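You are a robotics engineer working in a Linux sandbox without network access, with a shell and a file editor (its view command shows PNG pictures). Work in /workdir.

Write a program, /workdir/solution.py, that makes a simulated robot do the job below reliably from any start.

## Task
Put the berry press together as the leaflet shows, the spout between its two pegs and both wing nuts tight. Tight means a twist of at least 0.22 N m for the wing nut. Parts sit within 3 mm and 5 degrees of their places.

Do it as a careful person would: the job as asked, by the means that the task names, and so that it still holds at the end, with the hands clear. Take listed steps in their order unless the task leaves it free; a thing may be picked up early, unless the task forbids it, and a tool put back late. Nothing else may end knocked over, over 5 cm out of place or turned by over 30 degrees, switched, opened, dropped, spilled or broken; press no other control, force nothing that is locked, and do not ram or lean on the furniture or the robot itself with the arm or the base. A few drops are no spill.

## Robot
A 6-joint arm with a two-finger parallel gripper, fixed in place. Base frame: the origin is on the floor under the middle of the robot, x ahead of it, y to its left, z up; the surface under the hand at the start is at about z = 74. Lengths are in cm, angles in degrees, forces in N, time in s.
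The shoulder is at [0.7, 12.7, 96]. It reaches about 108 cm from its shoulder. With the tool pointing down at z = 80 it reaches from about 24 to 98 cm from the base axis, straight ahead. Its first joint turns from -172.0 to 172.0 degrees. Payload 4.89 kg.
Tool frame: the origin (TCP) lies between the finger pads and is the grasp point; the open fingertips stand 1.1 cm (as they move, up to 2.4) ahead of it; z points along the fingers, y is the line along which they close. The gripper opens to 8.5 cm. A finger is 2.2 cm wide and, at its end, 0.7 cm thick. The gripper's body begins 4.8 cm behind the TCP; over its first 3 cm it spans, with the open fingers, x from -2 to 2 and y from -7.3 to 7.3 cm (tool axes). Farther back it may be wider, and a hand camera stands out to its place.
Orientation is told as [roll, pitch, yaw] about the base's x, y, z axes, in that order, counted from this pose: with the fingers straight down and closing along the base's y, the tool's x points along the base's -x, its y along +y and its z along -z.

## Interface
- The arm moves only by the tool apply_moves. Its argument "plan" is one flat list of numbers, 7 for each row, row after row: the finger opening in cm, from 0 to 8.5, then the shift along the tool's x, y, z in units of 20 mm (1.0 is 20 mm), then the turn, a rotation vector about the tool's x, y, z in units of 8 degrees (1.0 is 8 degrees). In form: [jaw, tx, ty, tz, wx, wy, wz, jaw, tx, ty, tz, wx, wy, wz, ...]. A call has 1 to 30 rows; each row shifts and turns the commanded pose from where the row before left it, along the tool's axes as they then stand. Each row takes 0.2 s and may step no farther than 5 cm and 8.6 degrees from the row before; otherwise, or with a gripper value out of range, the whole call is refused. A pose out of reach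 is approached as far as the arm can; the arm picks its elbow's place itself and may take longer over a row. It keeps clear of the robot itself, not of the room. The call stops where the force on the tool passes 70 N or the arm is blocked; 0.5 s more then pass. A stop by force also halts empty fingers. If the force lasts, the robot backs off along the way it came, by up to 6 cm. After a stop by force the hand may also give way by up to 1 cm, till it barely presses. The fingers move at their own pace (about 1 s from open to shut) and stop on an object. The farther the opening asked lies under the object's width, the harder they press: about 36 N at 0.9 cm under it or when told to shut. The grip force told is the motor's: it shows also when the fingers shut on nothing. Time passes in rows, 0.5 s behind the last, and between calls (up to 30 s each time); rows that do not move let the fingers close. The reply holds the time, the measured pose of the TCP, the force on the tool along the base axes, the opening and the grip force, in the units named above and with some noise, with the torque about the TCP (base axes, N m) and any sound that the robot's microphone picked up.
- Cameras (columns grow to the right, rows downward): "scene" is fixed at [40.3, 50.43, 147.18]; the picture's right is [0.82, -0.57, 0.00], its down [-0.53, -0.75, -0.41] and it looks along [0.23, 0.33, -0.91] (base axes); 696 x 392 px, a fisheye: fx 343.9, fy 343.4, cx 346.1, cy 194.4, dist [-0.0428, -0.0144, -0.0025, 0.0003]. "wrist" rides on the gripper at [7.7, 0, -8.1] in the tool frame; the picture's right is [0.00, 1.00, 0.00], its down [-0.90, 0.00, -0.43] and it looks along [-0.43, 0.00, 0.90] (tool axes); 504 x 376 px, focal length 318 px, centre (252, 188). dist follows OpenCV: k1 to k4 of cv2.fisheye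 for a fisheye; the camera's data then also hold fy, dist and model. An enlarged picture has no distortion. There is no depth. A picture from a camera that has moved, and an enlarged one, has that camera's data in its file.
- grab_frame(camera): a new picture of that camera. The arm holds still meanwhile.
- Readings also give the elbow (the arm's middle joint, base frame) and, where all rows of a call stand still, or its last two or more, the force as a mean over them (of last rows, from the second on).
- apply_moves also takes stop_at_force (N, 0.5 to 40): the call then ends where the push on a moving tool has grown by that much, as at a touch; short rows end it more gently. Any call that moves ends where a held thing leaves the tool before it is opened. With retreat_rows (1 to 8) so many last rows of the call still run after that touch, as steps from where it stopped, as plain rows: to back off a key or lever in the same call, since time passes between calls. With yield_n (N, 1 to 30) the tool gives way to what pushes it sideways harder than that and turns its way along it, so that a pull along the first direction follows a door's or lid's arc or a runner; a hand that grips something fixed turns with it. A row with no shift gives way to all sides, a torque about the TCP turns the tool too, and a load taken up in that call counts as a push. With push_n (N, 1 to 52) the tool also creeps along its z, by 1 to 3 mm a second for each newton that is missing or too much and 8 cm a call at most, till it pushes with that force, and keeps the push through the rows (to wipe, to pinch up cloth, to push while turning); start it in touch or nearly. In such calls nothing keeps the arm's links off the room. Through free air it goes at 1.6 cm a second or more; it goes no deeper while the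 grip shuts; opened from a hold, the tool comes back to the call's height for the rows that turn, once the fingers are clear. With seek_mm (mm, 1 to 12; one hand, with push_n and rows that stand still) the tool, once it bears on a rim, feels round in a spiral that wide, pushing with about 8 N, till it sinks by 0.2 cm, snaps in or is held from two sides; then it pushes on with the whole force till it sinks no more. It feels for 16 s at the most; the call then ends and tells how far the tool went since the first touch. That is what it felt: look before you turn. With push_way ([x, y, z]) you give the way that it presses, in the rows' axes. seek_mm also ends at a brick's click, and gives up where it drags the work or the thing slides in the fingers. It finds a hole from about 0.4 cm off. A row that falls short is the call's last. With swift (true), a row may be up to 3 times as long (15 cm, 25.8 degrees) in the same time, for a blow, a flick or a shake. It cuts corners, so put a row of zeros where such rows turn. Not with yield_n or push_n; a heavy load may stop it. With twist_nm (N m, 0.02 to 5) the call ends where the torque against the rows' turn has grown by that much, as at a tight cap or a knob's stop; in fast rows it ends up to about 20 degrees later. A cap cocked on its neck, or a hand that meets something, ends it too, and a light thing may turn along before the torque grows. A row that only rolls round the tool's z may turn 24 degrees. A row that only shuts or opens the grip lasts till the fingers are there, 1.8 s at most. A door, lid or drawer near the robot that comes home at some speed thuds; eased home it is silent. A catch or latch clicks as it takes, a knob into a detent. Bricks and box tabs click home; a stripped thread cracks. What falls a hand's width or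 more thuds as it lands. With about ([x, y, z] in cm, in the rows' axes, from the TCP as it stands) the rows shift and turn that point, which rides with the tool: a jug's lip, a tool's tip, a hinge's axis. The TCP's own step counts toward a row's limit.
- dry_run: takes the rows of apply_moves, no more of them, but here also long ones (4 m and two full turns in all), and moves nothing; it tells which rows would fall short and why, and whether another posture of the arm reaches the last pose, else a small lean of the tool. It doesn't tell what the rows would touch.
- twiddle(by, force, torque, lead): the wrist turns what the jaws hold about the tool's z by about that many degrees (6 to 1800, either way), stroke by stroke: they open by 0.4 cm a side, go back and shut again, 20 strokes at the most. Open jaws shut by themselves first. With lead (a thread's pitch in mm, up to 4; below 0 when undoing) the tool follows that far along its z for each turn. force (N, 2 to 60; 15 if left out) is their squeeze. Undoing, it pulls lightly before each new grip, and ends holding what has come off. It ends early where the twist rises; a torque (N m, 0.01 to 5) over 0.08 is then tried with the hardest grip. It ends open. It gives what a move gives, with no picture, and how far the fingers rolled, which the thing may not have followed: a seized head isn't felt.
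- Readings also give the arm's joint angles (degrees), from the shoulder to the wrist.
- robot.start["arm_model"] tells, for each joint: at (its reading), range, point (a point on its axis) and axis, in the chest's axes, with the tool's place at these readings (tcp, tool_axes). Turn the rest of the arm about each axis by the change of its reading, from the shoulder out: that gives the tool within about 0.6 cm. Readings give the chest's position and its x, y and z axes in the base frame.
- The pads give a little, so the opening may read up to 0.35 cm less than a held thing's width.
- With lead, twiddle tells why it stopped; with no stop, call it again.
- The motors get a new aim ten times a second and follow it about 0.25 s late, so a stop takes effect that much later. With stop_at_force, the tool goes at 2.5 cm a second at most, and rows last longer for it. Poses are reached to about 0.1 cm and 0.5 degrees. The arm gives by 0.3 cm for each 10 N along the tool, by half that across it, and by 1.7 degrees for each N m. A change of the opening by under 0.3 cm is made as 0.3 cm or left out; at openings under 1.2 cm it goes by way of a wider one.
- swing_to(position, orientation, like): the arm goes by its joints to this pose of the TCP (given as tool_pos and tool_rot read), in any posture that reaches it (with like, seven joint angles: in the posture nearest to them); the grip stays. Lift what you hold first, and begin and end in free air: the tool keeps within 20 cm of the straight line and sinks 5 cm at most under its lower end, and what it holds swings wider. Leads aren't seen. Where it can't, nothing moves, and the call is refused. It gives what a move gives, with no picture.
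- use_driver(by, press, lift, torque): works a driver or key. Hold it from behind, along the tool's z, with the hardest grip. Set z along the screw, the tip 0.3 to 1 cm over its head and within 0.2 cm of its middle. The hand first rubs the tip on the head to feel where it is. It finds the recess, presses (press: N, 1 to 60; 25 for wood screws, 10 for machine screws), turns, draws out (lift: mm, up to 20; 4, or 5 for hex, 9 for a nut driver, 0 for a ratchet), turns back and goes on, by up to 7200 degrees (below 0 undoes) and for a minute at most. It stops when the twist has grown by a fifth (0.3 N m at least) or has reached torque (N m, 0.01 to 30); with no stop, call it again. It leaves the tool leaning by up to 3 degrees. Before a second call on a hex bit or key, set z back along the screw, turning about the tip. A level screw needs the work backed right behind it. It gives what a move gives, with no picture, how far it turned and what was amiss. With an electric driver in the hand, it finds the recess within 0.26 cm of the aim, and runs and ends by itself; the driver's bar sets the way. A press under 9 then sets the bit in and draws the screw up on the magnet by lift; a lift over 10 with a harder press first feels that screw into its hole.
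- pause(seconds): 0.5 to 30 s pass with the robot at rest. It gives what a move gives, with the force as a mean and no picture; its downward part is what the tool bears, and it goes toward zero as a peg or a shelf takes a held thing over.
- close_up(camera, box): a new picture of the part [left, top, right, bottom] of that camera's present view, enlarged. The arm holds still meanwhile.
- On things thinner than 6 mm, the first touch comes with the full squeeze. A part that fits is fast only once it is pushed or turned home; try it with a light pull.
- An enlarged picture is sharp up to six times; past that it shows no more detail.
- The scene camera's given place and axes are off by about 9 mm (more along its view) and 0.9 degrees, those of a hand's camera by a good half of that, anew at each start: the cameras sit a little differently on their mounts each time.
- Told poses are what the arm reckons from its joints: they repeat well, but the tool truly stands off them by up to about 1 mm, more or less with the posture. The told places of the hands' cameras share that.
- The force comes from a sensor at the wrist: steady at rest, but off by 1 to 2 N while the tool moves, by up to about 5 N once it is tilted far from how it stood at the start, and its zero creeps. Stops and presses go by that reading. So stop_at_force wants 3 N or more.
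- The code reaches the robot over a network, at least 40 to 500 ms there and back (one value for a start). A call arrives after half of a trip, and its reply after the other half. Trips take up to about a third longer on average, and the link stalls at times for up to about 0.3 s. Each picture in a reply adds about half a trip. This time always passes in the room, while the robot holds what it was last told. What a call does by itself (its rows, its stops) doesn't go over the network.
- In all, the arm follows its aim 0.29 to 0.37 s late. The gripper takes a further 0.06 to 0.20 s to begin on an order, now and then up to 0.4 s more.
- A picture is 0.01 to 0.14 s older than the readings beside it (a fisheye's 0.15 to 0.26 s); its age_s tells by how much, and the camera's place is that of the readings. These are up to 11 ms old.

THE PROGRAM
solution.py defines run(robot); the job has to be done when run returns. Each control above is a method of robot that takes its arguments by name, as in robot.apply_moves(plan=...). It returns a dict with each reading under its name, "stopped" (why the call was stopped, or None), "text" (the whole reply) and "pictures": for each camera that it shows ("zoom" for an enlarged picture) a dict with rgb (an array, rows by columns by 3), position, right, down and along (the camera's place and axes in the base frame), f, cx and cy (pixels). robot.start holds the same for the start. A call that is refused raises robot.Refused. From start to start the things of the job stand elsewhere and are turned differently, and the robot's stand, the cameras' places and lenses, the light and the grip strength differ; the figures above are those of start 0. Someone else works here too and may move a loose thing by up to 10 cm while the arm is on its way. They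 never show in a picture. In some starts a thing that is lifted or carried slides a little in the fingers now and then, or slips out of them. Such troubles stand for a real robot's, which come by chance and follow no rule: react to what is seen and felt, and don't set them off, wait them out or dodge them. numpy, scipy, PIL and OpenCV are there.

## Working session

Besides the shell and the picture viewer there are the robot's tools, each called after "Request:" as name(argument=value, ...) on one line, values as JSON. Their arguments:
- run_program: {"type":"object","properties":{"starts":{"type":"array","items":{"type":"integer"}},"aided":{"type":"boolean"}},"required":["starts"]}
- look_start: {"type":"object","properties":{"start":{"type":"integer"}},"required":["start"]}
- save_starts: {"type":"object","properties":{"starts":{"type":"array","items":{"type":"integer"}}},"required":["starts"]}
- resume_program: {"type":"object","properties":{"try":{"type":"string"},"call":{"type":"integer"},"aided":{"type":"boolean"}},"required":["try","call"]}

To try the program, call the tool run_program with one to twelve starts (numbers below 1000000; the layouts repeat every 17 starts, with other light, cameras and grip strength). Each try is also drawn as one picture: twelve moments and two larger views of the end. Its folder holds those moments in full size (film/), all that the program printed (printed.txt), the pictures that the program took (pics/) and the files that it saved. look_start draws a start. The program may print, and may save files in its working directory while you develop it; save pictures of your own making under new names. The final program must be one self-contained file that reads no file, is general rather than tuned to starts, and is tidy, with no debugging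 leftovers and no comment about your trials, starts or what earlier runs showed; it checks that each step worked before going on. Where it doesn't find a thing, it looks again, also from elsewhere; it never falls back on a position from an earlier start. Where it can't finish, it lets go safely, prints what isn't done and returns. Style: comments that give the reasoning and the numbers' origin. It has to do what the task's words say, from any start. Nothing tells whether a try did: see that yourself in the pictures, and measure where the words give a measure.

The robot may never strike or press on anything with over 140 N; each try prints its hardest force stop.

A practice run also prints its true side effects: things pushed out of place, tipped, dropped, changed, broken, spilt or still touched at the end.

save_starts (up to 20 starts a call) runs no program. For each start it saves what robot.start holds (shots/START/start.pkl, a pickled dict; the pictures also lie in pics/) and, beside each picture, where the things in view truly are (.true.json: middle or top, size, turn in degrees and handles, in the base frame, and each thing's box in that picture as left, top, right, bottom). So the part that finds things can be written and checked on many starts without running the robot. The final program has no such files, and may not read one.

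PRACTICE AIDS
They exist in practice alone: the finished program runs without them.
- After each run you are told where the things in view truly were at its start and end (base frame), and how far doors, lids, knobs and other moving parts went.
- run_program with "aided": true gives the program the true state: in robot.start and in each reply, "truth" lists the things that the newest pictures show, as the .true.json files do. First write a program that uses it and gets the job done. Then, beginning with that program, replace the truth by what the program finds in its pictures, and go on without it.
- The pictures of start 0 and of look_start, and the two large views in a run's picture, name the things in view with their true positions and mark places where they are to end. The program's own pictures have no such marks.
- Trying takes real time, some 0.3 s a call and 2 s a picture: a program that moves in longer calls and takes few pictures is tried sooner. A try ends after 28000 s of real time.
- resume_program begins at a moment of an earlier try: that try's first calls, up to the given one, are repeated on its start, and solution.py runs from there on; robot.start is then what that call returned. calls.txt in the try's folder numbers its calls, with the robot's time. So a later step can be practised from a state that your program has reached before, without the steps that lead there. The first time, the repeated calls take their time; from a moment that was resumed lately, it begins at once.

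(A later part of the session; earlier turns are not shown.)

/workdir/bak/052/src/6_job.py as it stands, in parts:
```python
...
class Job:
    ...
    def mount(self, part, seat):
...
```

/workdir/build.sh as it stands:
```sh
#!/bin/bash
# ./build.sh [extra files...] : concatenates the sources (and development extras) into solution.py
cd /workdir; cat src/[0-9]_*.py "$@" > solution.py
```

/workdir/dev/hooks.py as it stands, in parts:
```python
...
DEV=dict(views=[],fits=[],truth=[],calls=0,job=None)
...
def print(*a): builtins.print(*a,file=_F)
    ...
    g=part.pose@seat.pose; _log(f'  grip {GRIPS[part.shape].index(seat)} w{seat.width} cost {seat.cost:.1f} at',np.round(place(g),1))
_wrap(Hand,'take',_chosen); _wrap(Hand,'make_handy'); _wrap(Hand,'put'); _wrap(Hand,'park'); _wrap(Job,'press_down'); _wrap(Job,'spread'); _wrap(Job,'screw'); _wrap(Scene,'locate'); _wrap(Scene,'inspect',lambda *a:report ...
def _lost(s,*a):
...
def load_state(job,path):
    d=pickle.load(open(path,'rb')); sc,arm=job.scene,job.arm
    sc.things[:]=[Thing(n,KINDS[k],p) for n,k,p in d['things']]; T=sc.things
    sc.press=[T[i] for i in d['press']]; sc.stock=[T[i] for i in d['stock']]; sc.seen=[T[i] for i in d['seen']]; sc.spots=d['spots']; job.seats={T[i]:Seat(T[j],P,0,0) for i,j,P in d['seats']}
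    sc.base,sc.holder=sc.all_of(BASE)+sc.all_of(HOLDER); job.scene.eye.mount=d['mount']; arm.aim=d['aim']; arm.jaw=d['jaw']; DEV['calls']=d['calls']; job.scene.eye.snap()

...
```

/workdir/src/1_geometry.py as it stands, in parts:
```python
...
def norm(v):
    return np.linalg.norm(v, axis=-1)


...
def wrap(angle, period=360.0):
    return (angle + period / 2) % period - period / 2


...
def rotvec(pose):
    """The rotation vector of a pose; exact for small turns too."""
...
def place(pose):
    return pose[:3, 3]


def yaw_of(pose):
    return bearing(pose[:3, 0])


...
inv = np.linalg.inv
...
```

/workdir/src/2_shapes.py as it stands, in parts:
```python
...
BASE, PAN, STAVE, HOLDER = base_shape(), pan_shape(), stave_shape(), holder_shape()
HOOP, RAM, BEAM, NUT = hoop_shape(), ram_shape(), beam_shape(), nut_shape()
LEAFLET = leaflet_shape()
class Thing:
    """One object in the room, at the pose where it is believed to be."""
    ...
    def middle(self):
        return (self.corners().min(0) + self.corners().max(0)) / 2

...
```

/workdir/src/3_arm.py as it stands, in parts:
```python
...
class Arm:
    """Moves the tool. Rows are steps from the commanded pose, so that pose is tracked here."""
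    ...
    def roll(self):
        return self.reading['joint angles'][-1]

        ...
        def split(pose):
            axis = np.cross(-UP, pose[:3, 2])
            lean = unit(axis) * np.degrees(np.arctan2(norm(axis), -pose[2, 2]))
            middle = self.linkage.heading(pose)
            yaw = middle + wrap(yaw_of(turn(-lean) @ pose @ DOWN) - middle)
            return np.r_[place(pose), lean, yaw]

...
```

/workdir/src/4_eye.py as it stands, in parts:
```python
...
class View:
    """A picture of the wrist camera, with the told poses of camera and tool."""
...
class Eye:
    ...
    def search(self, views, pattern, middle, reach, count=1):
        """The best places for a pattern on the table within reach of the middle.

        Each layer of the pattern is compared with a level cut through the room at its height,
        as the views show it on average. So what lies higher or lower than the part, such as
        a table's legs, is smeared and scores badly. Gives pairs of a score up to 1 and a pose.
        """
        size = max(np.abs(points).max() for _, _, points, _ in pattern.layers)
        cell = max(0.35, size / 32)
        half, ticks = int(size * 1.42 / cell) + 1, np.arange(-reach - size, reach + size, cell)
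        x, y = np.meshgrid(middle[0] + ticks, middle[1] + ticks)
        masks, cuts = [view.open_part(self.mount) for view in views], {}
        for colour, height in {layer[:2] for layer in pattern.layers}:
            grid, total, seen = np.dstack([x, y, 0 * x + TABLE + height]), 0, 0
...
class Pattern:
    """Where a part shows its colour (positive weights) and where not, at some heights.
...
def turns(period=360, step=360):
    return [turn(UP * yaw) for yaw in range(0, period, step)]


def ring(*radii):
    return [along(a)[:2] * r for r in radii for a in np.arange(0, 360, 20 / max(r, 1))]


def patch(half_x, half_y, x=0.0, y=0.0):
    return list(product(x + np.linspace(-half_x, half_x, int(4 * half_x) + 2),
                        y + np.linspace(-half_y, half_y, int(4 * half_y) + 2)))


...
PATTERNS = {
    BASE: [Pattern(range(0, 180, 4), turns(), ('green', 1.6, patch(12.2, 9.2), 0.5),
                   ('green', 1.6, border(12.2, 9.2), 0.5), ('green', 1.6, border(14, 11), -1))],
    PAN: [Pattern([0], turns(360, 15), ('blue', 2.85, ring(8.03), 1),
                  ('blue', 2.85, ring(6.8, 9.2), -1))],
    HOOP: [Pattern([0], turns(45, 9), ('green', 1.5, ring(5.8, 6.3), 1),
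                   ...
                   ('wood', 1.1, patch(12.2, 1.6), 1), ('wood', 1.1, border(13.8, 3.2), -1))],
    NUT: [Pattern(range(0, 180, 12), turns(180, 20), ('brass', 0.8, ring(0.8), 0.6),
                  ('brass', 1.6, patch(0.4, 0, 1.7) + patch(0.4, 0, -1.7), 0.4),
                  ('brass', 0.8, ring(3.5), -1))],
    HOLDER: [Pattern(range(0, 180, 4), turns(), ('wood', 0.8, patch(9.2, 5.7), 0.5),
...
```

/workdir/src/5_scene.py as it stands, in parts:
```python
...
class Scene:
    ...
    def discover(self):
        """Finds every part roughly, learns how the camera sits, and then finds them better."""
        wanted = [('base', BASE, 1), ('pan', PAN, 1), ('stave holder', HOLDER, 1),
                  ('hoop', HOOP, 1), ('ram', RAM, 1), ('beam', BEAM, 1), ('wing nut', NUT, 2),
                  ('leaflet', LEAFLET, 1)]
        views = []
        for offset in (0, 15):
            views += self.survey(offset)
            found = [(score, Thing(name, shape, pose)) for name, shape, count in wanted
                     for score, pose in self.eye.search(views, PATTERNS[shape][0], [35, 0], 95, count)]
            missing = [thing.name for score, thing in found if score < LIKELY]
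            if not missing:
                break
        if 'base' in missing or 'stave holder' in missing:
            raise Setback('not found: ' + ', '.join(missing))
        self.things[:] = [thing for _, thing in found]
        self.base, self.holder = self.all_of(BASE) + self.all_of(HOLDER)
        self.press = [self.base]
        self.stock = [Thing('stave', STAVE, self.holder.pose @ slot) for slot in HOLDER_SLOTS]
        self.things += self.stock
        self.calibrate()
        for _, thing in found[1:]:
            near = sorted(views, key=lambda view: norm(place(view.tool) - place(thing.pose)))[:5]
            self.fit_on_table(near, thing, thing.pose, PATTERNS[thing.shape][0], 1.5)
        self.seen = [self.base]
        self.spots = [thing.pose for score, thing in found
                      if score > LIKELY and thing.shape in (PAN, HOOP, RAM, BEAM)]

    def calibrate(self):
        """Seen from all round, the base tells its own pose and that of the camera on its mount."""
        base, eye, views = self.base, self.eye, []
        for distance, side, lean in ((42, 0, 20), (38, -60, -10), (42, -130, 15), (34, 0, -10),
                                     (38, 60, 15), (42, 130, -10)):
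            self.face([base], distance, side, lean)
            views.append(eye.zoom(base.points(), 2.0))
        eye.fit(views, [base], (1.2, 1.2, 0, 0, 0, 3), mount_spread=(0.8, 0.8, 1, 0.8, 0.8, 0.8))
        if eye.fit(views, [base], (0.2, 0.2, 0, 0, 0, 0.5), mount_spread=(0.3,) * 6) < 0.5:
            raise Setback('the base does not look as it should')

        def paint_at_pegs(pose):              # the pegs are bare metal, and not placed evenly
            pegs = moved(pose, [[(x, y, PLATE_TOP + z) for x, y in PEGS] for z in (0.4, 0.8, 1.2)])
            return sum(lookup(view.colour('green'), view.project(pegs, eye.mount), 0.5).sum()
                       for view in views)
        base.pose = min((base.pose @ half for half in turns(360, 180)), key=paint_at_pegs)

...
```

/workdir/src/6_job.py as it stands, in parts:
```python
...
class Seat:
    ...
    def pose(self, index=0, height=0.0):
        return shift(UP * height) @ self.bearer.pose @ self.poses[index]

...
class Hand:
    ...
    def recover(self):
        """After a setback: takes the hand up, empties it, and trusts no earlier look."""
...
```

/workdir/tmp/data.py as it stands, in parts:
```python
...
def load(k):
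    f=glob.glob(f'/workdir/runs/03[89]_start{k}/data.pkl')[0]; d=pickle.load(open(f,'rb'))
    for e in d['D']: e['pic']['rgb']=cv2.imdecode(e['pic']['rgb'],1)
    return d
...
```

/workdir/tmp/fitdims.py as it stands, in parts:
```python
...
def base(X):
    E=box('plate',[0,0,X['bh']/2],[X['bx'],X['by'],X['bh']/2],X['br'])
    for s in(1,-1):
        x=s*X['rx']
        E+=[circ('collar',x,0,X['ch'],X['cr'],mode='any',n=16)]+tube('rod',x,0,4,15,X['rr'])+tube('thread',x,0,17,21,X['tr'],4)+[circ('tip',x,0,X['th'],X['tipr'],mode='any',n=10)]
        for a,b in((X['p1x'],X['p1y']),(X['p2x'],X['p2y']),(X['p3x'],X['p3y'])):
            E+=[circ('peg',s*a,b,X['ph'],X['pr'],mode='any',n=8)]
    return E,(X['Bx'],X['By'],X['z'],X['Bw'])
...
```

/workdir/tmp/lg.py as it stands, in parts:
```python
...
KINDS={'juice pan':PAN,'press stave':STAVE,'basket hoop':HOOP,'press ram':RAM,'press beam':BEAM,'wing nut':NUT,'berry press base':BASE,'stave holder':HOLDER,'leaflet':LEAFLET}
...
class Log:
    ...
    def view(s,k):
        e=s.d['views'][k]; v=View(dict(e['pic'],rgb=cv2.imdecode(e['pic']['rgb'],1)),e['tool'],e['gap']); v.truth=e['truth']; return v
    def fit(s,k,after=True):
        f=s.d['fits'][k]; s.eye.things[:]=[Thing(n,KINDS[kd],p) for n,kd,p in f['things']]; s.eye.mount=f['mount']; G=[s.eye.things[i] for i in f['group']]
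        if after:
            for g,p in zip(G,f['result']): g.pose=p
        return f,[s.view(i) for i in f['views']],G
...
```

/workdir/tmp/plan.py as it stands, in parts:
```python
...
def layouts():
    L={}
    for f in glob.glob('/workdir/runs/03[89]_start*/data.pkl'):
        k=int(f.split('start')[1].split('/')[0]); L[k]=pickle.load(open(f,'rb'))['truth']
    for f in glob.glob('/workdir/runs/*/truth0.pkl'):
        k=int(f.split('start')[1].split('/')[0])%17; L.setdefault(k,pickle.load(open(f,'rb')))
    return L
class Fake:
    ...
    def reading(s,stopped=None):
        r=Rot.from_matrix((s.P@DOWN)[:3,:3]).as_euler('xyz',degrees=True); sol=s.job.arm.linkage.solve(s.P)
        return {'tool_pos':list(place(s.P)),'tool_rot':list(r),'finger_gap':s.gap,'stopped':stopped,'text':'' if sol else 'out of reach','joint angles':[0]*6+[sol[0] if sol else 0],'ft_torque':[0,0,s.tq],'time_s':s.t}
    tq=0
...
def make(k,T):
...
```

View /workdir/tmp/m.png

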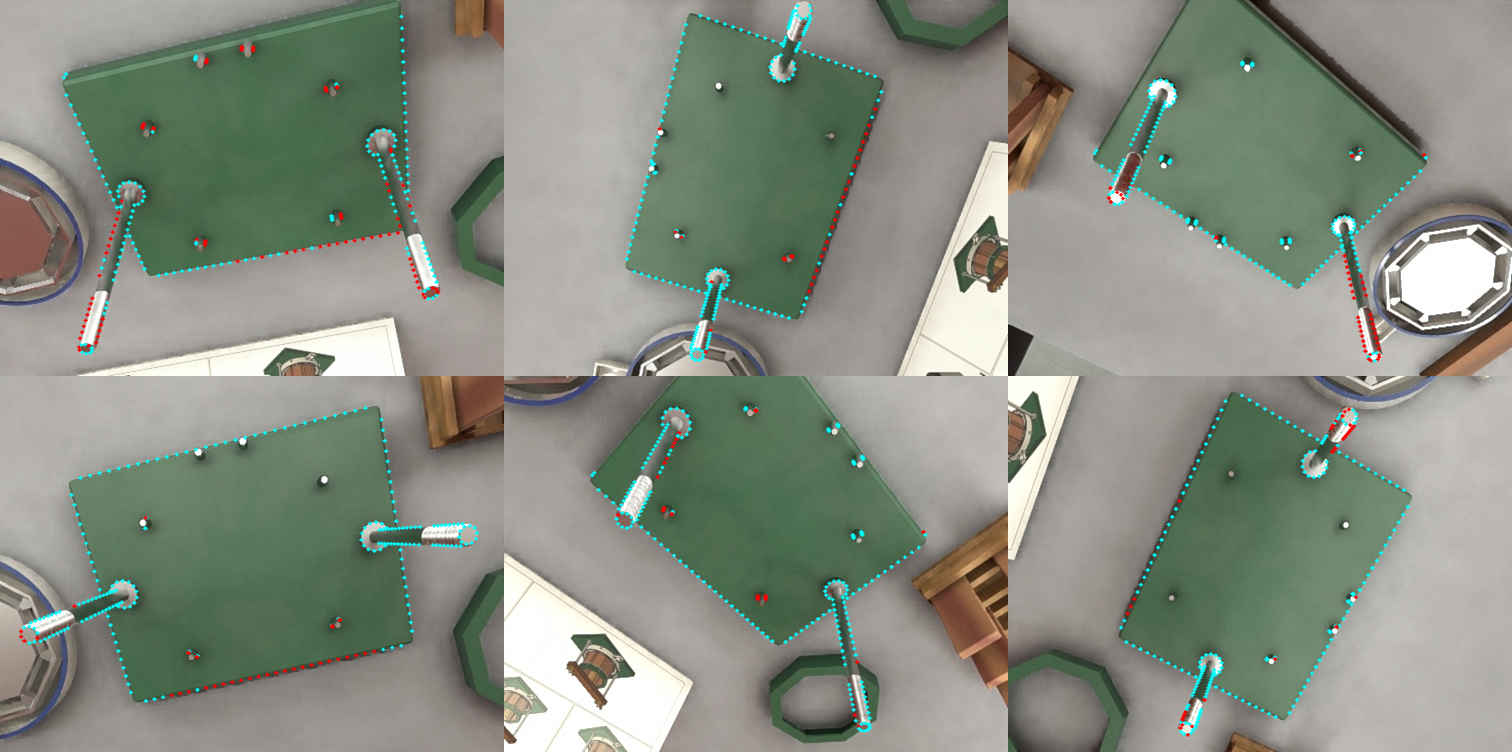

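```bash
cd /workdir && cat > tmp/t_d.py <<'E'
exec(open('/workdir/tmp/lg.py').read().split("if __name__")[0])
W=[('base', BASE, 1), ('pan', PAN, 1), ('holder', HOLDER, 1),('hoop', HOOP, 1), ('ram', RAM, 1), ('beam', BEAM, 1), ('nut', NUT, 2),('leaflet', LEAFLET, 1)]
def cases():
    for run,n in (('053_start9',24),('053_start7',24),('053_start8',24),('053_start11',12),('045_start1',None),('045_start2',None),('044_start0',None)):
        L=Log(run)
        if n is None: n=[i for i,v in enumerate(L.d['views']) if v['pic']['f']>330][0]; n=12 if n<20 else 24
        yield run,L,[L.view(i) for i in range(12)],[L.view(i) for i in range(n,n+6)]
for run,L,S,V in cases():
    eye=L.eye; found=[Thing(n,Sh,p) for n,Sh,c in W for s,p in eye.search(S,PATTERNS[Sh][0],[35,0],95,c)]; eye.things[:]=found; base=found[0]; p0=base.pose; res=[]; t0=time.time()
    for k in range(6):
        base.pose=p0; eye.mount=np.eye(4)
        q0=eye.fit(V,[base],(1.2,1.2,0,0,0,3),mount_spread=(0.8,0.8,1,0.8,0.8,0.8))
        q1=eye.fit(V,[base],(0.5,0.5,0,0,0,1.2),mount_spread=(0.5,)*6)
        q=eye.fit(V,[base],(0.2,0.2,0,0,0,0.5),mount_spread=(0.3,)*6); res.append((q,q0,q1,base.pose,eye.mount))
    q,_,_,base.pose,eye.mount=max(res,key=lambda r:r[0])
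    print(run,[f'{r[1]:.2f}/{r[2]:.2f}/{r[0]:.2f}' for r in res],place(eye.mount),rotvec(eye.mount),round(yaw_of(base.pose),2),f'{time.time()-t0:.0f}s')
    print('     ',[(n,[round(float(s),2) for s,p in eye.search(S,PATTERNS[Sh][0],[35,0],95,c+1)]) for n,Sh,c in W[1:2]+W[6:7]])
E
python3 tmp/t_d.py
```

```text
053_start9 ['0.66/0.66/0.66', '0.66/0.66/0.66', '0.66/0.66/0.66', '0.66/0.66/0.66', '0.66/0.66/0.66', '0.66/0.66/0.66'] [ 0.24 -0.61 -0.75] [-0.2   0.3  -0.41] 90.0 4s
      [('pan', [0.19, 0.04]), ('nut', [0.61, 0.57, 0.14])]
053_start7 ['0.68/0.68/0.68', '0.68/0.68/0.68', '0.68/0.68/0.68', '0.68/0.68/0.68', '0.68/0.68/0.68', '0.68/0.68/0.68'] [ 0.03 -0.09 -0.08] [ 0.22 -0.11  0.28] 135.83 4s
      [('pan', [0.29, 0.04]), ('nut', [0.5, 0.39, 0.17])]
053_start8 ['0.67/0.66/0.66', '0.67/0.66/0.66', '0.66/0.66/0.66', '0.67/0.66/0.66', '0.67/0.66/0.66', '0.67/0.66/0.66'] [-0.07  0.26  0.25] [ 0.31 -0.54 -0.64] 135.38 4s
      [('pan', [0.31, 0.04]), ('nut', [0.61, 0.58, 0.19])]
053_start11 ['0.70/0.71/0.71', '0.71/0.71/0.71', '0.71/0.71/0.71', '0.70/0.71/0.71', '0.71/0.71/0.71', '0.71/0.71/0.71'] [-0.37 -0.49  0.1 ] [0.2  0.17 0.31] 135.27 4s
      [('pan', [0.44, 0.04]), ('nut', [0.64, 0.63, 0.15])]
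045_start1 ['0.60/0.60/0.60', '0.60/0.60/0.60', '0.60/0.60/0.60', '0.60/0.60/0.60', '0.60/0.60/0.60', '0.60/0.60/0.60'] [-0.56 -0.25  0.47] [-0.52 -0.4  -0.21] 90.01 4s
      [('pan', [0.43, 0.04]), ('nut', [0.56, 0.42, 0.19])]
045_start2 ['0.69/0.69/0.69', '0.69/0.69/0.69', '0.69/0.69/0.69', '0.69/0.69/0.69', '0.69/0.69/0.69', '0.69/0.69/0.69'] [ 0.06  0.34 -0.7 ] [-0.36 -0.25 -0.41] 135.13 4s
      [('pan', [0.51, 0.04]), ('nut', [0.61, 0.56, 0.21])]
044_start0 ['0.73/0.73/0.73', '0.73/0.73/0.73', '0.73/0.73/0.73', '0.73/0.73/0.73', '0.73/0.73/0.73', '0.73/0.73/0.73'] [0.19 0.59 0.53] [ 0.17 -0.26  0.2 ] 134.91 4s
      [('pan', [0.56, 0.04]), ('nut', [0.55, 0.43, 0.19])]
```

```bash
cd /workdir && cat tmp/t_cal3.py | head -40; cat dev/collect.py | head -60
```

```text
s=open('tmp/t_cal2.py').read().replace("for cols in(list(range(9)),list(range(9))+[12,13],list(range(10))+[12,13],list(range(14))):","for cols in(list(range(9)),list(range(10))+[12,13]):")
s=s.replace("    eye.fit(V","    for v in V['base']: v.image=255*(v.image/255)**GAM\n    eye.fit(V").replace("in STARTS","in(0,1,4,9,12,14)")
for GAM in (1.0,1.6,2.2):
    print(GAM); exec(s)
import pickle
KINDS={'juice pan':PAN,'press stave':STAVE,'basket hoop':HOOP,'press ram':RAM,'press beam':BEAM,'wing nut':NUT,'berry press base':BASE,'stave holder':HOLDER,'leaflet':LEAFLET}
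def true_pose(t):
    P=flat(*t['centre'][:2],t['foot_top_z'][0],t['yaw'])
    return P@shift({'juice pan':[0,1.8,0],'leaflet':[0,-9.65,0]}.get(t['name'],[0,0,0]))
def run(robot):
    things=[]; arm=Arm(robot,things); D=[]; seen={}
    def snap(tag,box=None):
        r=robot.grab_frame(camera='wrist') if box is None else robot.close_up(camera='wrist',box=box)
        p=list(r['pictures'].values())[0]
        D.append(dict(tag=tag,pic=dict(p,rgb=cv2.imencode('.png',p['rgb'])[1]),reading={k:v for k,v in arm.reading.items() if k not in('pictures','truth')}))
        for t in r.get('truth',[]):
            k=(t['name'],tuple(t['centre']))
            if k not in seen and t['name'] in KINDS:
                seen[k]=t; things.append(Thing(t['name'],KINDS[t['name']],true_pose(t)))
        return p
    def zoom(tag,p,P):
        d=P-p['position']; u=np.c_[d@p['right'],d@p['down']]/(d@p['along'])[:,None]*p['f']+[252,188]
        c=(u.min(0)+u.max(0))/2; h=max((u.max(0)-u.min(0))/[504,376])*.5*np.array([504,376])+np.array([4,3])*5
        lo=np.clip(c-h,0,None); hi=np.minimum(c+h,[504,376]); snap(tag,[int(v) for v in(*lo,*hi)])
    arm.move(at(np.r_[place(arm.aim)[:2],115],arm.aim))
    az=[-75,-45,-15,15,45,75]
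    if arm.aim[1,3]>0: az=az[::-1]
    for r,z,lean,A in((48,118,0,az),(66,116,18,az[::-1])):
        for a in A:
            try: arm.travel(tool_pose(*(along(a)*r)[:2],z,a,lean)); snap('survey')
            except Setback as e: print(e,r,a)
    def look(th,views,tag):
        P=moved(th.pose,th.shape.edges[:,:3]); c=(P.min(0)+P.max(0))/2; n=0
        for d,y,l in views:
            for dl in (0,12,24,-12):
                g=viewing_pose(c,d,bearing(c)+y,l+dl)
                if arm.room(g,arm.obstacles(),8.5)>2: break
            else: print('skip',tag,d,y,l); continue
            try: arm.travel(g)
            except Setback as e: print(e,tag,d,y,l); continue
            p=snap(tag+'_wide'); zoom(tag,p,P)
    for th in list(things):
        if th.shape is BASE: look(th,[(42,0,20),(38,-60,-10),(42,-130,15),(38,60,15),(42,130,-10),(34,0,-10)],'base')
    for th in sorted(things,key=lambda t:bearing(place(t.pose))):
        if th.shape in(PAN,HOOP,RAM,BEAM,NUT,HOLDER): look(th,[(38,0,5),(30,70,0)],th.name.split()[-1])
    pickle.dump(dict(D=D,truth=list(seen.values()),start={k:v for k,v in robot.start.items() if k!='pictures'}),open('data.pkl','wb'))
    print([(t['name'],t['centre'],t['yaw'],t['size']) for t in seen.values() if t['name'] in('leaflet','berry press base') or t['name'] not in KINDS])
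```

```bash
cd /workdir && cat > tmp/t_d.py <<'E'
exec(open('/workdir/tmp/lg.py').read().split("if __name__")[0])
W=[('base', BASE, 1), ('pan', PAN, 1), ('holder', HOLDER, 1),('hoop', HOOP, 1), ('ram', RAM, 1), ('beam', BEAM, 1), ('nut', NUT, 2),('leaflet', LEAFLET, 1)]
def cases():
    for run,n in (('053_start9',24),('053_start7',24),('053_start8',24),('053_start11',12),('045_start1',None),('045_start2',None),('044_start0',None)):
        L=Log(run)
        if n is None: n=[i for i,v in enumerate(L.d['views']) if v['pic']['f']>330][0]; n=12 if n<20 else 24
        T=[t for v in L.d['views'][:n+6] for t in v['truth']]
        yield run,L.eye,[L.view(i) for i in range(12)],[L.view(i) for i in range(n,n+6)],T
    for k in [3,4,5,6,10,12,13,14,15]:
        d=pickle.load(open(glob.glob(f'/workdir/runs/03[89]_start{k}/data.pkl')[0],'rb')); r=type('R',(),{})(); r.start=d['start']; arm=Arm(r,[]); V={}
        for e in d['D']:
            arm.reading=e['reading']; V.setdefault(e['tag'],[]).append(View(dict(e['pic'],rgb=cv2.imdecode(e['pic']['rgb'],1)),arm.pose,arm.gap))
        yield k,Eye(arm),V['survey'],V['base'],d['truth']
CASES=list(cases())
FLOOR=[0.03]
_em=Eye.edge_marks
def em(s,*a):
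    r=_em(s,*a); return (*r[:4],np.hypot(r[4],FLOOR[0]))
Eye.edge_marks=em
def errs(th,T):
    t=min([t for t in T if KINDS.get(t['name']) is th.shape],key=lambda t:norm(th.middle()-t['centre']))
    return np.r_[(place(th.pose)-t['centre'])[:2],wrap(yaw_of(th.pose)-t['yaw'],180)]
if __name__=='__main__':
  R={}
  for run,eye,S,V,T in CASES:
    found=[Thing(n,Sh,p) for n,Sh,c in W for s,p in eye.search(S,PATTERNS[Sh][0],[35,0],95,c)]; eye.things[:]=found; base=found[0]; p0=base.pose; o=[]
    for name,views,floor in (('z',V,0),('z.1',V,.1),('s',V+S,0),('s.06',V+S,.06),('s.1',V+S,.1)):
        base.pose=p0; eye.mount=np.eye(4); FLOOR[0]=floor
        eye.fit(views,[base],(1.2,1.2,0,0,0,3),mount_spread=(0.8,0.8,1,0.8,0.8,0.8))
        q=eye.fit(views,[base],(0.2,0.2,0,0,0,0.5),mount_spread=(0.3,)*6); e=errs(base,T); R.setdefault(name,[]).append(e)
        tcp=(S[0].told@eye.mount@inv(S[0].told)@S[0].tool); tcp=place(inv(S[0].tool)@tcp)
        o.append(f'{name} {q:.2f} w{e[2]:.2f} {tcp}')
    print(run,*o,sep=' | ')
  for n,e in R.items(): print(n,np.sqrt(np.mean(np.square(e),0)),np.mean(e,0))
E
python3 tmp/t_d.py
```

```text
053_start9 | z 0.66 w-0.03 [ 0.84  0.33 -0.44] | z.1 0.78 w-0.08 [ 0.84  0.35 -0.46] | s 0.64 w-0.10 [ 0.84  0.34 -0.42] | s.06 0.70 w-0.10 [ 0.85  0.34 -0.42] | s.1 0.74 w-0.10 [ 0.84  0.35 -0.43]
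053_start7 | z 0.68 w0.87 [ 0.15 -0.   -0.01] | z.1 0.80 w0.84 [ 0.11 -0.02 -0.02] | s 0.64 w0.05 [0.16 0.   0.03] | s.06 0.72 w0.06 [0.14 0.01 0.03] | s.1 0.76 w0.07 [0.14 0.01 0.03]
053_start8 | z 0.66 w0.34 [-0.3  -0.13  0.16] | z.1 0.79 w0.14 [-0.27 -0.16  0.15] | s 0.64 w-0.01 [-0.31 -0.15  0.17] | s.06 0.71 w-0.01 [-0.3  -0.17  0.17] | s.1 0.75 w-0.02 [-0.3  -0.18  0.16]
053_start11 | z 0.71 w0.28 [ 0.43 -0.35  0.33] | z.1 0.81 w0.31 [ 0.44 -0.35  0.3 ] | s 0.68 w0.01 [ 0.43 -0.35  0.32] | s.06 0.74 w0.01 [ 0.43 -0.35  0.32] | s.1 0.78 w0.00 [ 0.43 -0.35  0.31]
045_start1 | z 0.60 w0.02 [-0.05 -0.62  0.47] | z.1 0.73 w0.01 [-0.07 -0.62  0.46] | s 0.55 w-0.01 [-0.09 -0.67  0.49] | s.06 0.63 w-0.02 [-0.1  -0.68  0.5 ] | s.1 0.68 w-0.03 [-0.11 -0.68  0.5 ]
045_start2 | z 0.69 w0.11 [-0.06  0.03 -0.83] | z.1 0.80 w0.10 [-0.06  0.05 -0.85] | s 0.67 w0.01 [-0.07  0.08 -0.81] | s.06 0.74 w0.01 [-0.07  0.09 -0.82] | s.1 0.78 w0.01 [-0.08  0.1  -0.82]
044_start0 | z 0.73 w-0.05 [-0.73  0.12  0.24] | z.1 0.81 w0.08 [-0.72  0.11  0.24] | s 0.70 w-0.03 [-0.74  0.12  0.24] | s.06 0.75 w-0.04 [-0.74  0.11  0.24] | s.1 0.78 w-0.04 [-0.73  0.11  0.24]
3 | z 0.73 w-0.08 [-0.49 -0.05 -0.23] | z.1 0.81 w-0.21 [-0.45 -0.03 -0.24] | s 0.70 w-0.02 [-0.5  -0.06 -0.22] | s.06 0.75 w-0.02 [-0.49 -0.06 -0.21] | s.1 0.78 w-0.02 [-0.49 -0.06 -0.21]
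4 | z 0.64 w0.19 [-0.1  -0.16 -0.39] | z.1 0.75 w0.16 [-0.08 -0.16 -0.4 ] | s 0.62 w-0.04 [-0.08 -0.13 -0.37] | s.06 0.69 w-0.03 [-0.07 -0.14 -0.37] | s.1 0.73 w-0.03 [-0.07 -0.15 -0.37]
5 | z 0.71 w0.29 [-0.13  0.18 -1.02] | z.1 0.80 w0.18 [-0.12  0.2  -1.03] | s 0.70 w0.00 [-0.13  0.21 -1.02] | s.06 0.75 w0.01 [-0.13  0.22 -1.02] | s.1 0.78 w0.01 [-0.12  0.22 -1.03]
6 | z 0.67 w0.11 [ 0.14 -0.55  0.3 ] | z.1 0.78 w0.29 [ 0.15 -0.55  0.28] | s 0.67 w0.03 [ 0.13 -0.54  0.32] | s.06 0.72 w0.04 [ 0.12 -0.54  0.31] | s.1 0.76 w0.04 [ 0.13 -0.54  0.31]
10 | z 0.66 w0.29 [ 0.44 -0.22 -0.15] | z.1 0.76 w0.38 [ 0.44 -0.22 -0.16] | s 0.66 w0.02 [ 0.41 -0.23 -0.13] | s.06 0.71 w0.03 [ 0.41 -0.23 -0.14] | s.1 0.75 w0.04 [ 0.41 -0.23 -0.14]
12 | z 0.66 w0.05 [-0.83  0.1   0.22] | z.1 0.77 w0.18 [-0.83  0.1   0.2 ] | s 0.64 w-0.02 [-0.85  0.1   0.23] | s.06 0.70 w-0.01 [-0.84  0.11  0.23] | s.1 0.74 w-0.01 [-0.84  0.11  0.22]
13 | z 0.71 w0.07 [-0.55  0.81  0.29] | z.1 0.79 w0.14 [-0.54  0.81  0.27] | s 0.70 w-0.05 [-0.55  0.8   0.31] | s.06 0.75 w-0.04 [-0.55  0.8   0.31] | s.1 0.78 w-0.03 [-0.55  0.8   0.3 ]
14 | z 0.72 w0.15 [-0.49 -0.06  0.83] | z.1 0.80 w0.07 [-0.47 -0.05  0.83] | s 0.70 w-0.04 [-0.49 -0.05  0.85] | s.06 0.74 w-0.03 [-0.49 -0.05  0.85] | s.1 0.77 w-0.03 [-0.49 -0.06  0.85]
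15 | z 0.71 w0.05 [-0.34 -0.32  1.44] | z.1 0.80 w0.00 [-0.31 -0.31  1.44] | s 0.70 w-0.05 [-0.33 -0.31  1.44] | s.06 0.76 w-0.04 [-0.33 -0.31  1.44] | s.1 0.79 w-0.03 [-0.32 -0.3   1.44]
z [0.06 0.07 0.28] [-0.02  0.    0.17]
z.1 [0.06 0.07 0.28] [-0.01  0.    0.16]
s [0.07 0.07 0.04] [-0.02  0.   -0.02]
s.06 [0.06 0.07 0.04] [-0.02  0.01 -0.01]
s.1 [0.06 0.07 0.04] [-0.01  0.01 -0.01]
```

```bash
cd /workdir && python3 - <<'E'
p='src/5_scene.py'; s=open(p).read()
s=s.replace("        self.calibrate()\n","        self.calibrate(views)\n")
s=s.replace('''    def calibrate(self):
        """Seen from all round, the base tells its own pose and that of the camera on its mount."""
        base, eye, views = self.base, self.eye, []
''','''    def calibrate(self, survey):
        """Seen from all round, the base tells its own pose and that of the camera on its mount.
        The survey, which has it off the middle of the picture, tells the camera's roll."""
        base, eye, views = self.base, self.eye, []
''')
s=s.replace('''        eye.fit(views, [base], (1.2, 1.2, 0, 0, 0, 3), mount_spread=(0.8, 0.8, 1, 0.8, 0.8, 0.8))
        if eye.fit(views, [base], (0.2, 0.2, 0, 0, 0, 0.5), mount_spread=(0.3,) * 6) < 0.5:
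''','''        eye.fit(views + survey, [base], (1.2, 1.2, 0, 0, 0, 3), None, (0.8, 0.8, 1, 0.8, 0.8, 0.8))
        if eye.fit(views + survey, [base], (0.2, 0.2, 0, 0, 0, 0.5), None, (0.3,) * 6) < 0.42:
''')
open(p,'w').write(s)
p='src/4_eye.py'; s=open(p).read()
s=s.replace('''    PAN: [Pattern([0], turns(360, 15), ('blue', 2.85, ring(8.03), 1),
                  ('blue', 2.85, ring(6.8, 9.2), -1))],''','''    PAN: [Pattern([0], turns(360, 15), ('blue', 2.85, ring(8.03), 4),      # thin, so it shows faintly
                  ('blue', 2.85, ring(6.8, 9.2), -4))],''')
s=s.replace('''('brass', 0.8, ring(0.8), 0.6),
                  ('brass', 1.6, patch(0.4, 0, 1.7) + patch(0.4, 0, -1.7), 0.4),
                  ('brass', 0.8, ring(3.5), -1))],''','''('brass', 0.8, ring(0.8), 0.75),
                  ('brass', 1.6, patch(0.4, 0, 1.7) + patch(0.4, 0, -1.7), 0.5),
                  ('brass', 0.8, ring(3.5), -1.25))],''')
s=s.replace("Gives pairs of a score up to 1 and a pose.","Gives pairs of a score and a pose.")
open(p,'w').write(s)
E
./build.sh dev/hooks.py
```

```text
(no output)
```

Request:
run_program(starts=[9,7,8,11], aided=true)

```text
start 9: the program ran to its end; ended at 80 s after 58 calls; force stops 0; side effects: none; picture: runs/054_start9/film.png
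truly, at the start (base frame, cm): juice pan middle [83.8, -57.8, 75.4], turned 176.0 degrees; press stave middle [57.9, 6.4, 80.3], turned 8.0 degrees; press stave middle [58.5, 1.5, 80.3], turned 8.0 degrees; press stave middle [59.2, -3.5, 80.3], turned 8.0 degrees; press stave middle [59.9, -8.4, 80.3], turned 8.0 degrees; press stave middle [64.6, 7.3, 80.3], turned 8.0 degrees; press stave middle [65.3, 2.4, 80.3], turned 8.0 degrees; press stave middle [65.9, -2.6, 80.3], turned 8.0 degrees; press stave middle [66.6, -7.6, 80.3], turned 8.0 degrees; basket hoop middle [95.7, -2.6, 75.1], turned -160.0 degrees; press ram middle [79.9, 18.1, 80.0], turned -123.0 degrees; press beam middle [54.1, -63.9, 75.1], turned -109.0 degrees; wing nut middle [64.2, -64.8, 75.2], turned -141.0 degrees; wing nut middle [74.4, -76.3, 75.2], turned 177.0 degrees
truly, at the end (base frame, cm): juice pan middle [83.8, -57.8, 75.4], turned 176.0 degrees; press stave middle [57.9, 6.4, 80.3], turned 8.0 degrees; press stave middle [58.5, 1.5, 80.3], turned 8.0 degrees; press stave middle [59.2, -3.5, 80.3], turned 8.0 degrees; press stave middle [59.9, -8.4, 80.3], turned 8.0 degrees; press stave middle [64.6, 7.3, 80.3], turned 8.0 degrees; press stave middle [65.3, 2.4, 80.3], turned 8.0 degrees; press stave middle [65.9, -2.6, 80.3], turned 8.0 degrees; press stave middle [66.6, -7.6, 80.3], turned 8.0 degrees; basket hoop middle [95.7, -2.6, 75.1], turned -160.0 degrees; press ram middle [79.9, 18.1, 80.0], turned -123.0 degrees; press beam middle [54.1, -63.9, 75.1], turned -109.0 degrees; wing nut middle [64.2, -64.8, 75.2], turned -141.0 degrees; wing nut middle [74.4, -76.3, 75.2], turned 177.0 degrees; berry press base middle [74.5, -28.5, 84.8], turned -90.0 degrees
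CRASH if after: after(s,r,*a)
              ~~~~~^^^^^^^^
TypeError: <lambda>() takes 2 positional arguments but 3 were given

start 7: the program ran to its end; ended at 101 s after 59 calls; force stops 0; side effects: none; picture: runs/054_start7/film.png
truly, at the start (base frame, cm): juice pan middle [72.6, 18.5, 75.4], turned -41.0 degrees; press stave middle [20.6, 48.7, 80.3], turned 47.0 degrees; press stave middle [24.2, 45.3, 80.3], turned 47.0 degrees; press stave middle [27.9, 41.8, 80.3], turned 47.0 degrees; press stave middle [31.5, 38.4, 80.3], turned 47.0 degrees; press stave middle [25.3, 53.7, 80.3], turned 47.0 degrees; press stave middle [28.9, 50.2, 80.3], turned 47.0 degrees; press stave middle [32.6, 46.8, 80.3], turned 47.0 degrees; press stave middle [36.2, 43.3, 80.3], turned 47.0 degrees; basket hoop middle [46.7, 61.0, 75.1], turned 97.0 degrees; press ram middle [36.8, 78.5, 80.0], turned 151.0 degrees; press beam middle [82.3, 10.2, 75.1], turned 46.0 degrees; wing nut middle [73.5, -7.8, 75.2], turned -164.0 degrees; wing nut middle [98.9, 13.0, 75.2], turned 37.0 degrees
truly, at the end (base frame, cm): juice pan middle [72.6, 18.5, 75.4], turned -41.0 degrees; press stave middle [20.6, 48.7, 80.3], turned 47.0 degrees; press stave middle [24.2, 45.3, 80.3], turned 47.0 degrees; press stave middle [27.9, 41.8, 80.3], turned 47.0 degrees; press stave middle [31.5, 38.4, 80.3], turned 47.0 degrees; press stave middle [25.3, 53.7, 80.3], turned 47.0 degrees; press stave middle [28.9, 50.2, 80.3], turned 47.0 degrees; press stave middle [32.6, 46.8, 80.3], turned 47.0 degrees; press stave middle [36.2, 43.3, 80.3], turned 47.0 degrees; basket hoop middle [46.7, 61.0, 75.1], turned 97.0 degrees; press ram middle [36.8, 78.5, 80.0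], turned 151.0 degrees; press beam middle [82.3, 10.2, 75.1], turned 46.0 degrees; wing nut middle [98.9, 13.0, 75.2], turned 37.0 degrees; berry press base middle [55.1, 36.1, 84.8], turned -45.0 degrees
CRASH if after: after(s,r,*a)
              ~~~~~^^^^^^^^
TypeError: <lambda>() takes 2 positional arguments but 3 were given

start 8: the program ran to its end; ended at 80 s after 58 calls; force stops 0; side effects: none; picture: runs/054_start8/film.png
truly, at the start (base frame, cm): juice pan middle [82.7, 24.1, 75.4], turned -46.0 degrees; press stave middle [36.8, 57.0, 80.3], turned 36.0 degrees; press stave middle [39.8, 52.9, 80.3], turned 36.0 degrees; press stave middle [42.7, 48.9, 80.3], turned 36.0 degrees; press stave middle [45.6, 44.8, 80.3], turned 36.0 degrees; press stave middle [42.4, 60.9, 80.3], turned 36.0 degrees; press stave middle [45.3, 56.9, 80.3], turned 36.0 degrees; press stave middle [48.2, 52.8, 80.3], turned 36.0 degrees; press stave middle [51.1, 48.8, 80.3], turned 36.0 degrees; basket hoop middle [58.0, 67.7, 75.1], turned -101.0 degrees; press ram middle [27.7, 69.9, 80.0], turned -103.0 degrees; press beam middle [94.6, 14.8, 75.1], turned 42.0 degrees; wing nut middle [75.8, -10.8, 75.2], turned 96.0 degrees; wing nut middle [103.0, 13.6, 75.2], turned -78.0 degrees; berry press base middle [65.8, 39.6, 84.8], turned -45.0 degrees
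truly, at the end (base frame, cm): juice pan middle [82.7, 24.1, 75.4], turned -46.0 degrees; press stave middle [36.8, 57.0, 80.3], turned 36.0 degrees; press stave middle [39.8, 52.9, 80.3], turned 36.0 degrees; press stave middle [42.7, 48.9, 80.3], turned 36.0 degrees; press stave middle [45.6, 44.8, 80.3], turned 36.0 degrees; press stave middle [42.4, 60.9, 80.3], turned 36.0 degrees; press stave middle [45.3, 56.9, 80.3], turned 36.0 degrees; press stave middle [48.2, 52.8, 80.3], turned 36.0 degrees; press stave middle [51.1, 48.8, 80.3], turned 36.0 degrees; basket hoop middle [58.0, 67.7, 75.1], turned -101.0 degrees; press ram middle [27.7, 69.9, 80.0], turned -103.0 degrees; press beam middle [94.6, 14.8, 75.1], turned 42.0 degrees; wing nut middle [75.8, -10.8, 75.2], turned 96.0 degrees; wing nut middle [103.0, 13.6, 75.2], turned -78.0 degrees; berry press base middle [65.8, 39.6, 84.8], turned -45.0 degrees
CRASH if after: after(s,r,*a)
              ~~~~~^^^^^^^^
TypeError: <lambda>() takes 2 positional arguments but 3 were given

start 11: the program ran to its end; ended at 90 s after 59 calls; force stops 0; side effects: none; picture: runs/054_start11/film.png
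truly, at the start (base frame, cm): juice pan middle [87.4, 19.4, 75.4], turned 135.0 degrees; press stave middle [37.6, 55.6, 80.3], turned 29.0 degrees; press stave middle [40.0, 51.2, 80.3], turned 29.0 degrees; press stave middle [42.4, 46.8, 80.3], turned 29.0 degrees; press stave middle [44.8, 42.4, 80.3], turned 29.0 degrees; press stave middle [43.6, 58.9, 80.3], turned 29.0 degrees; press stave middle [46.0, 54.5, 80.3], turned 29.0 degrees; press stave middle [48.3, 50.1, 80.3], turned 29.0 degrees; press stave middle [50.7, 45.7, 80.3], turned 29.0 degrees; basket hoop middle [62.5, 63.2, 75.1], turned 65.0 degrees; press ram middle [48.0, 74.9, 80.0], turned -149.0 degrees; press beam middle [93.2, 6.0, 75.1], turned 47.0 degrees; wing nut middle [83.8, -14.1, 75.2], turned -61.0 degrees; wing nut middle [94.8, -5.6, 75.2], turned -44.0 degrees
truly, at the end (base frame, cm): juice pan middle [87.4, 19.4, 75.4], turned 135.0 degrees; press stave middle [37.6, 55.6, 80.3], turned 29.0 degrees; press stave middle [40.0, 51.2, 80.3], turned 29.0 degrees; press stave middle [42.4, 46.8, 80.3], turned 29.0 degrees; press stave middle [44.8, 42.4, 80.3], turned 29.0 degrees; press stave middle [43.6, 58.9, 80.3], turned 29.0 degrees; press stave middle [46.0, 54.5, 80.3], turned 29.0 degrees; press stave middle [48.3, 50.1, 80.3], turned 29.0 degrees; press stave middle [50.7, 45.7, 80.3], turned 29.0 degrees; basket hoop middle [62.5, 63.2, 75.1], turned 65.0 degrees; press ram middle [48.0, 74.9, 80.0], turned -149.0 degrees; press beam middle [93.2, 6.0, 75.1], turned 47.0 degrees; wing nut middle [83.8, -14.1, 75.2], turned -61.0 degrees; wing nut middle [94.8, -5.6, 75.2], turned -44.0 degrees; berry press base middle [65.8, 32.5, 84.8], turned -45.0 degrees
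CRASH if after: after(s,r,*a)
              ~~~~~^^^^^^^^
TypeError: <lambda>() takes 2 positional arguments but 3 were given
```

```bash
cd /workdir && sed -i "s/_wrap(Scene,'calibrate',lambda s,r:/_wrap(Scene,'calibrate',lambda s,r,*a:/" dev/hooks.py && cat > tmp/smoke.py <<'E'
import os; os.makedirs('/workdir/tmp/sm',exist_ok=True); os.chdir('/workdir/tmp/sm')
exec(open('/workdir/tmp/plan.py').read().split("if __name__")[0]); L=layouts(); exec(open('/workdir/dev/hooks.py').read())
job=make(9,L[9]); DEV['first']=1; DEV['truth']=L[9]; job.arm.robot.grab_frame=lambda camera:{'truth':L[9]}; job.scene.discover=job.review; job.run(); job.hand.recover(); load_state(job,'state5.pkl'); builtins.print('smoke ok',len(open('dev.txt').read()))
E
python3 tmp/smoke.py && ./build.sh dev/hooks.py
```

```text
Traceback (most recent call last):
  File "/workdir/tmp/smoke.py", line 3, in <module>
    job=make(9,L[9]); DEV['first']=1; DEV['truth']=L[9]; job.arm.robot.grab_frame=lambda camera:{'truth':L[9]}; job.scene.discover=job.review; job.run(); job.hand.recover(); load_state(job,'state5.pkl'); builtins.print('smoke ok',len(open('dev.txt').read()))
                                                                                                                                               ~~~~~~~^^
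  File "<string>", line 1668, in run
  File "<string>", line 100, in persist
  File "<string>", line 1660, in persist
  File "<string>", line 1468, in fit_pan
  File "<string>", line 1453, in install
  File "<string>", line 1430, in bring
  File "<string>", line 64, in g
  File "<string>", line 1334, in put
  File "<string>", line 65, in g
  File "<string>", line 75, in <lambda>
KeyError: 'ft_force'
```

```bash
cd /workdir && sed -i "s/'time_s':s.t}/'time_s':s.t,'ft_force':[0,0,0],'grasp_force':0}/" tmp/plan.py && python3 tmp/smoke.py && ./build.sh dev/hooks.py; wc -l solution.py; wc -l src/*
```

```text
smoke ok 4261
1801 solution.py
  106 src/1_geometry.py
  244 src/2_shapes.py
  299 src/3_arm.py
  301 src/4_eye.py
  212 src/5_scene.py
  516 src/6_job.py
 1678 total
```

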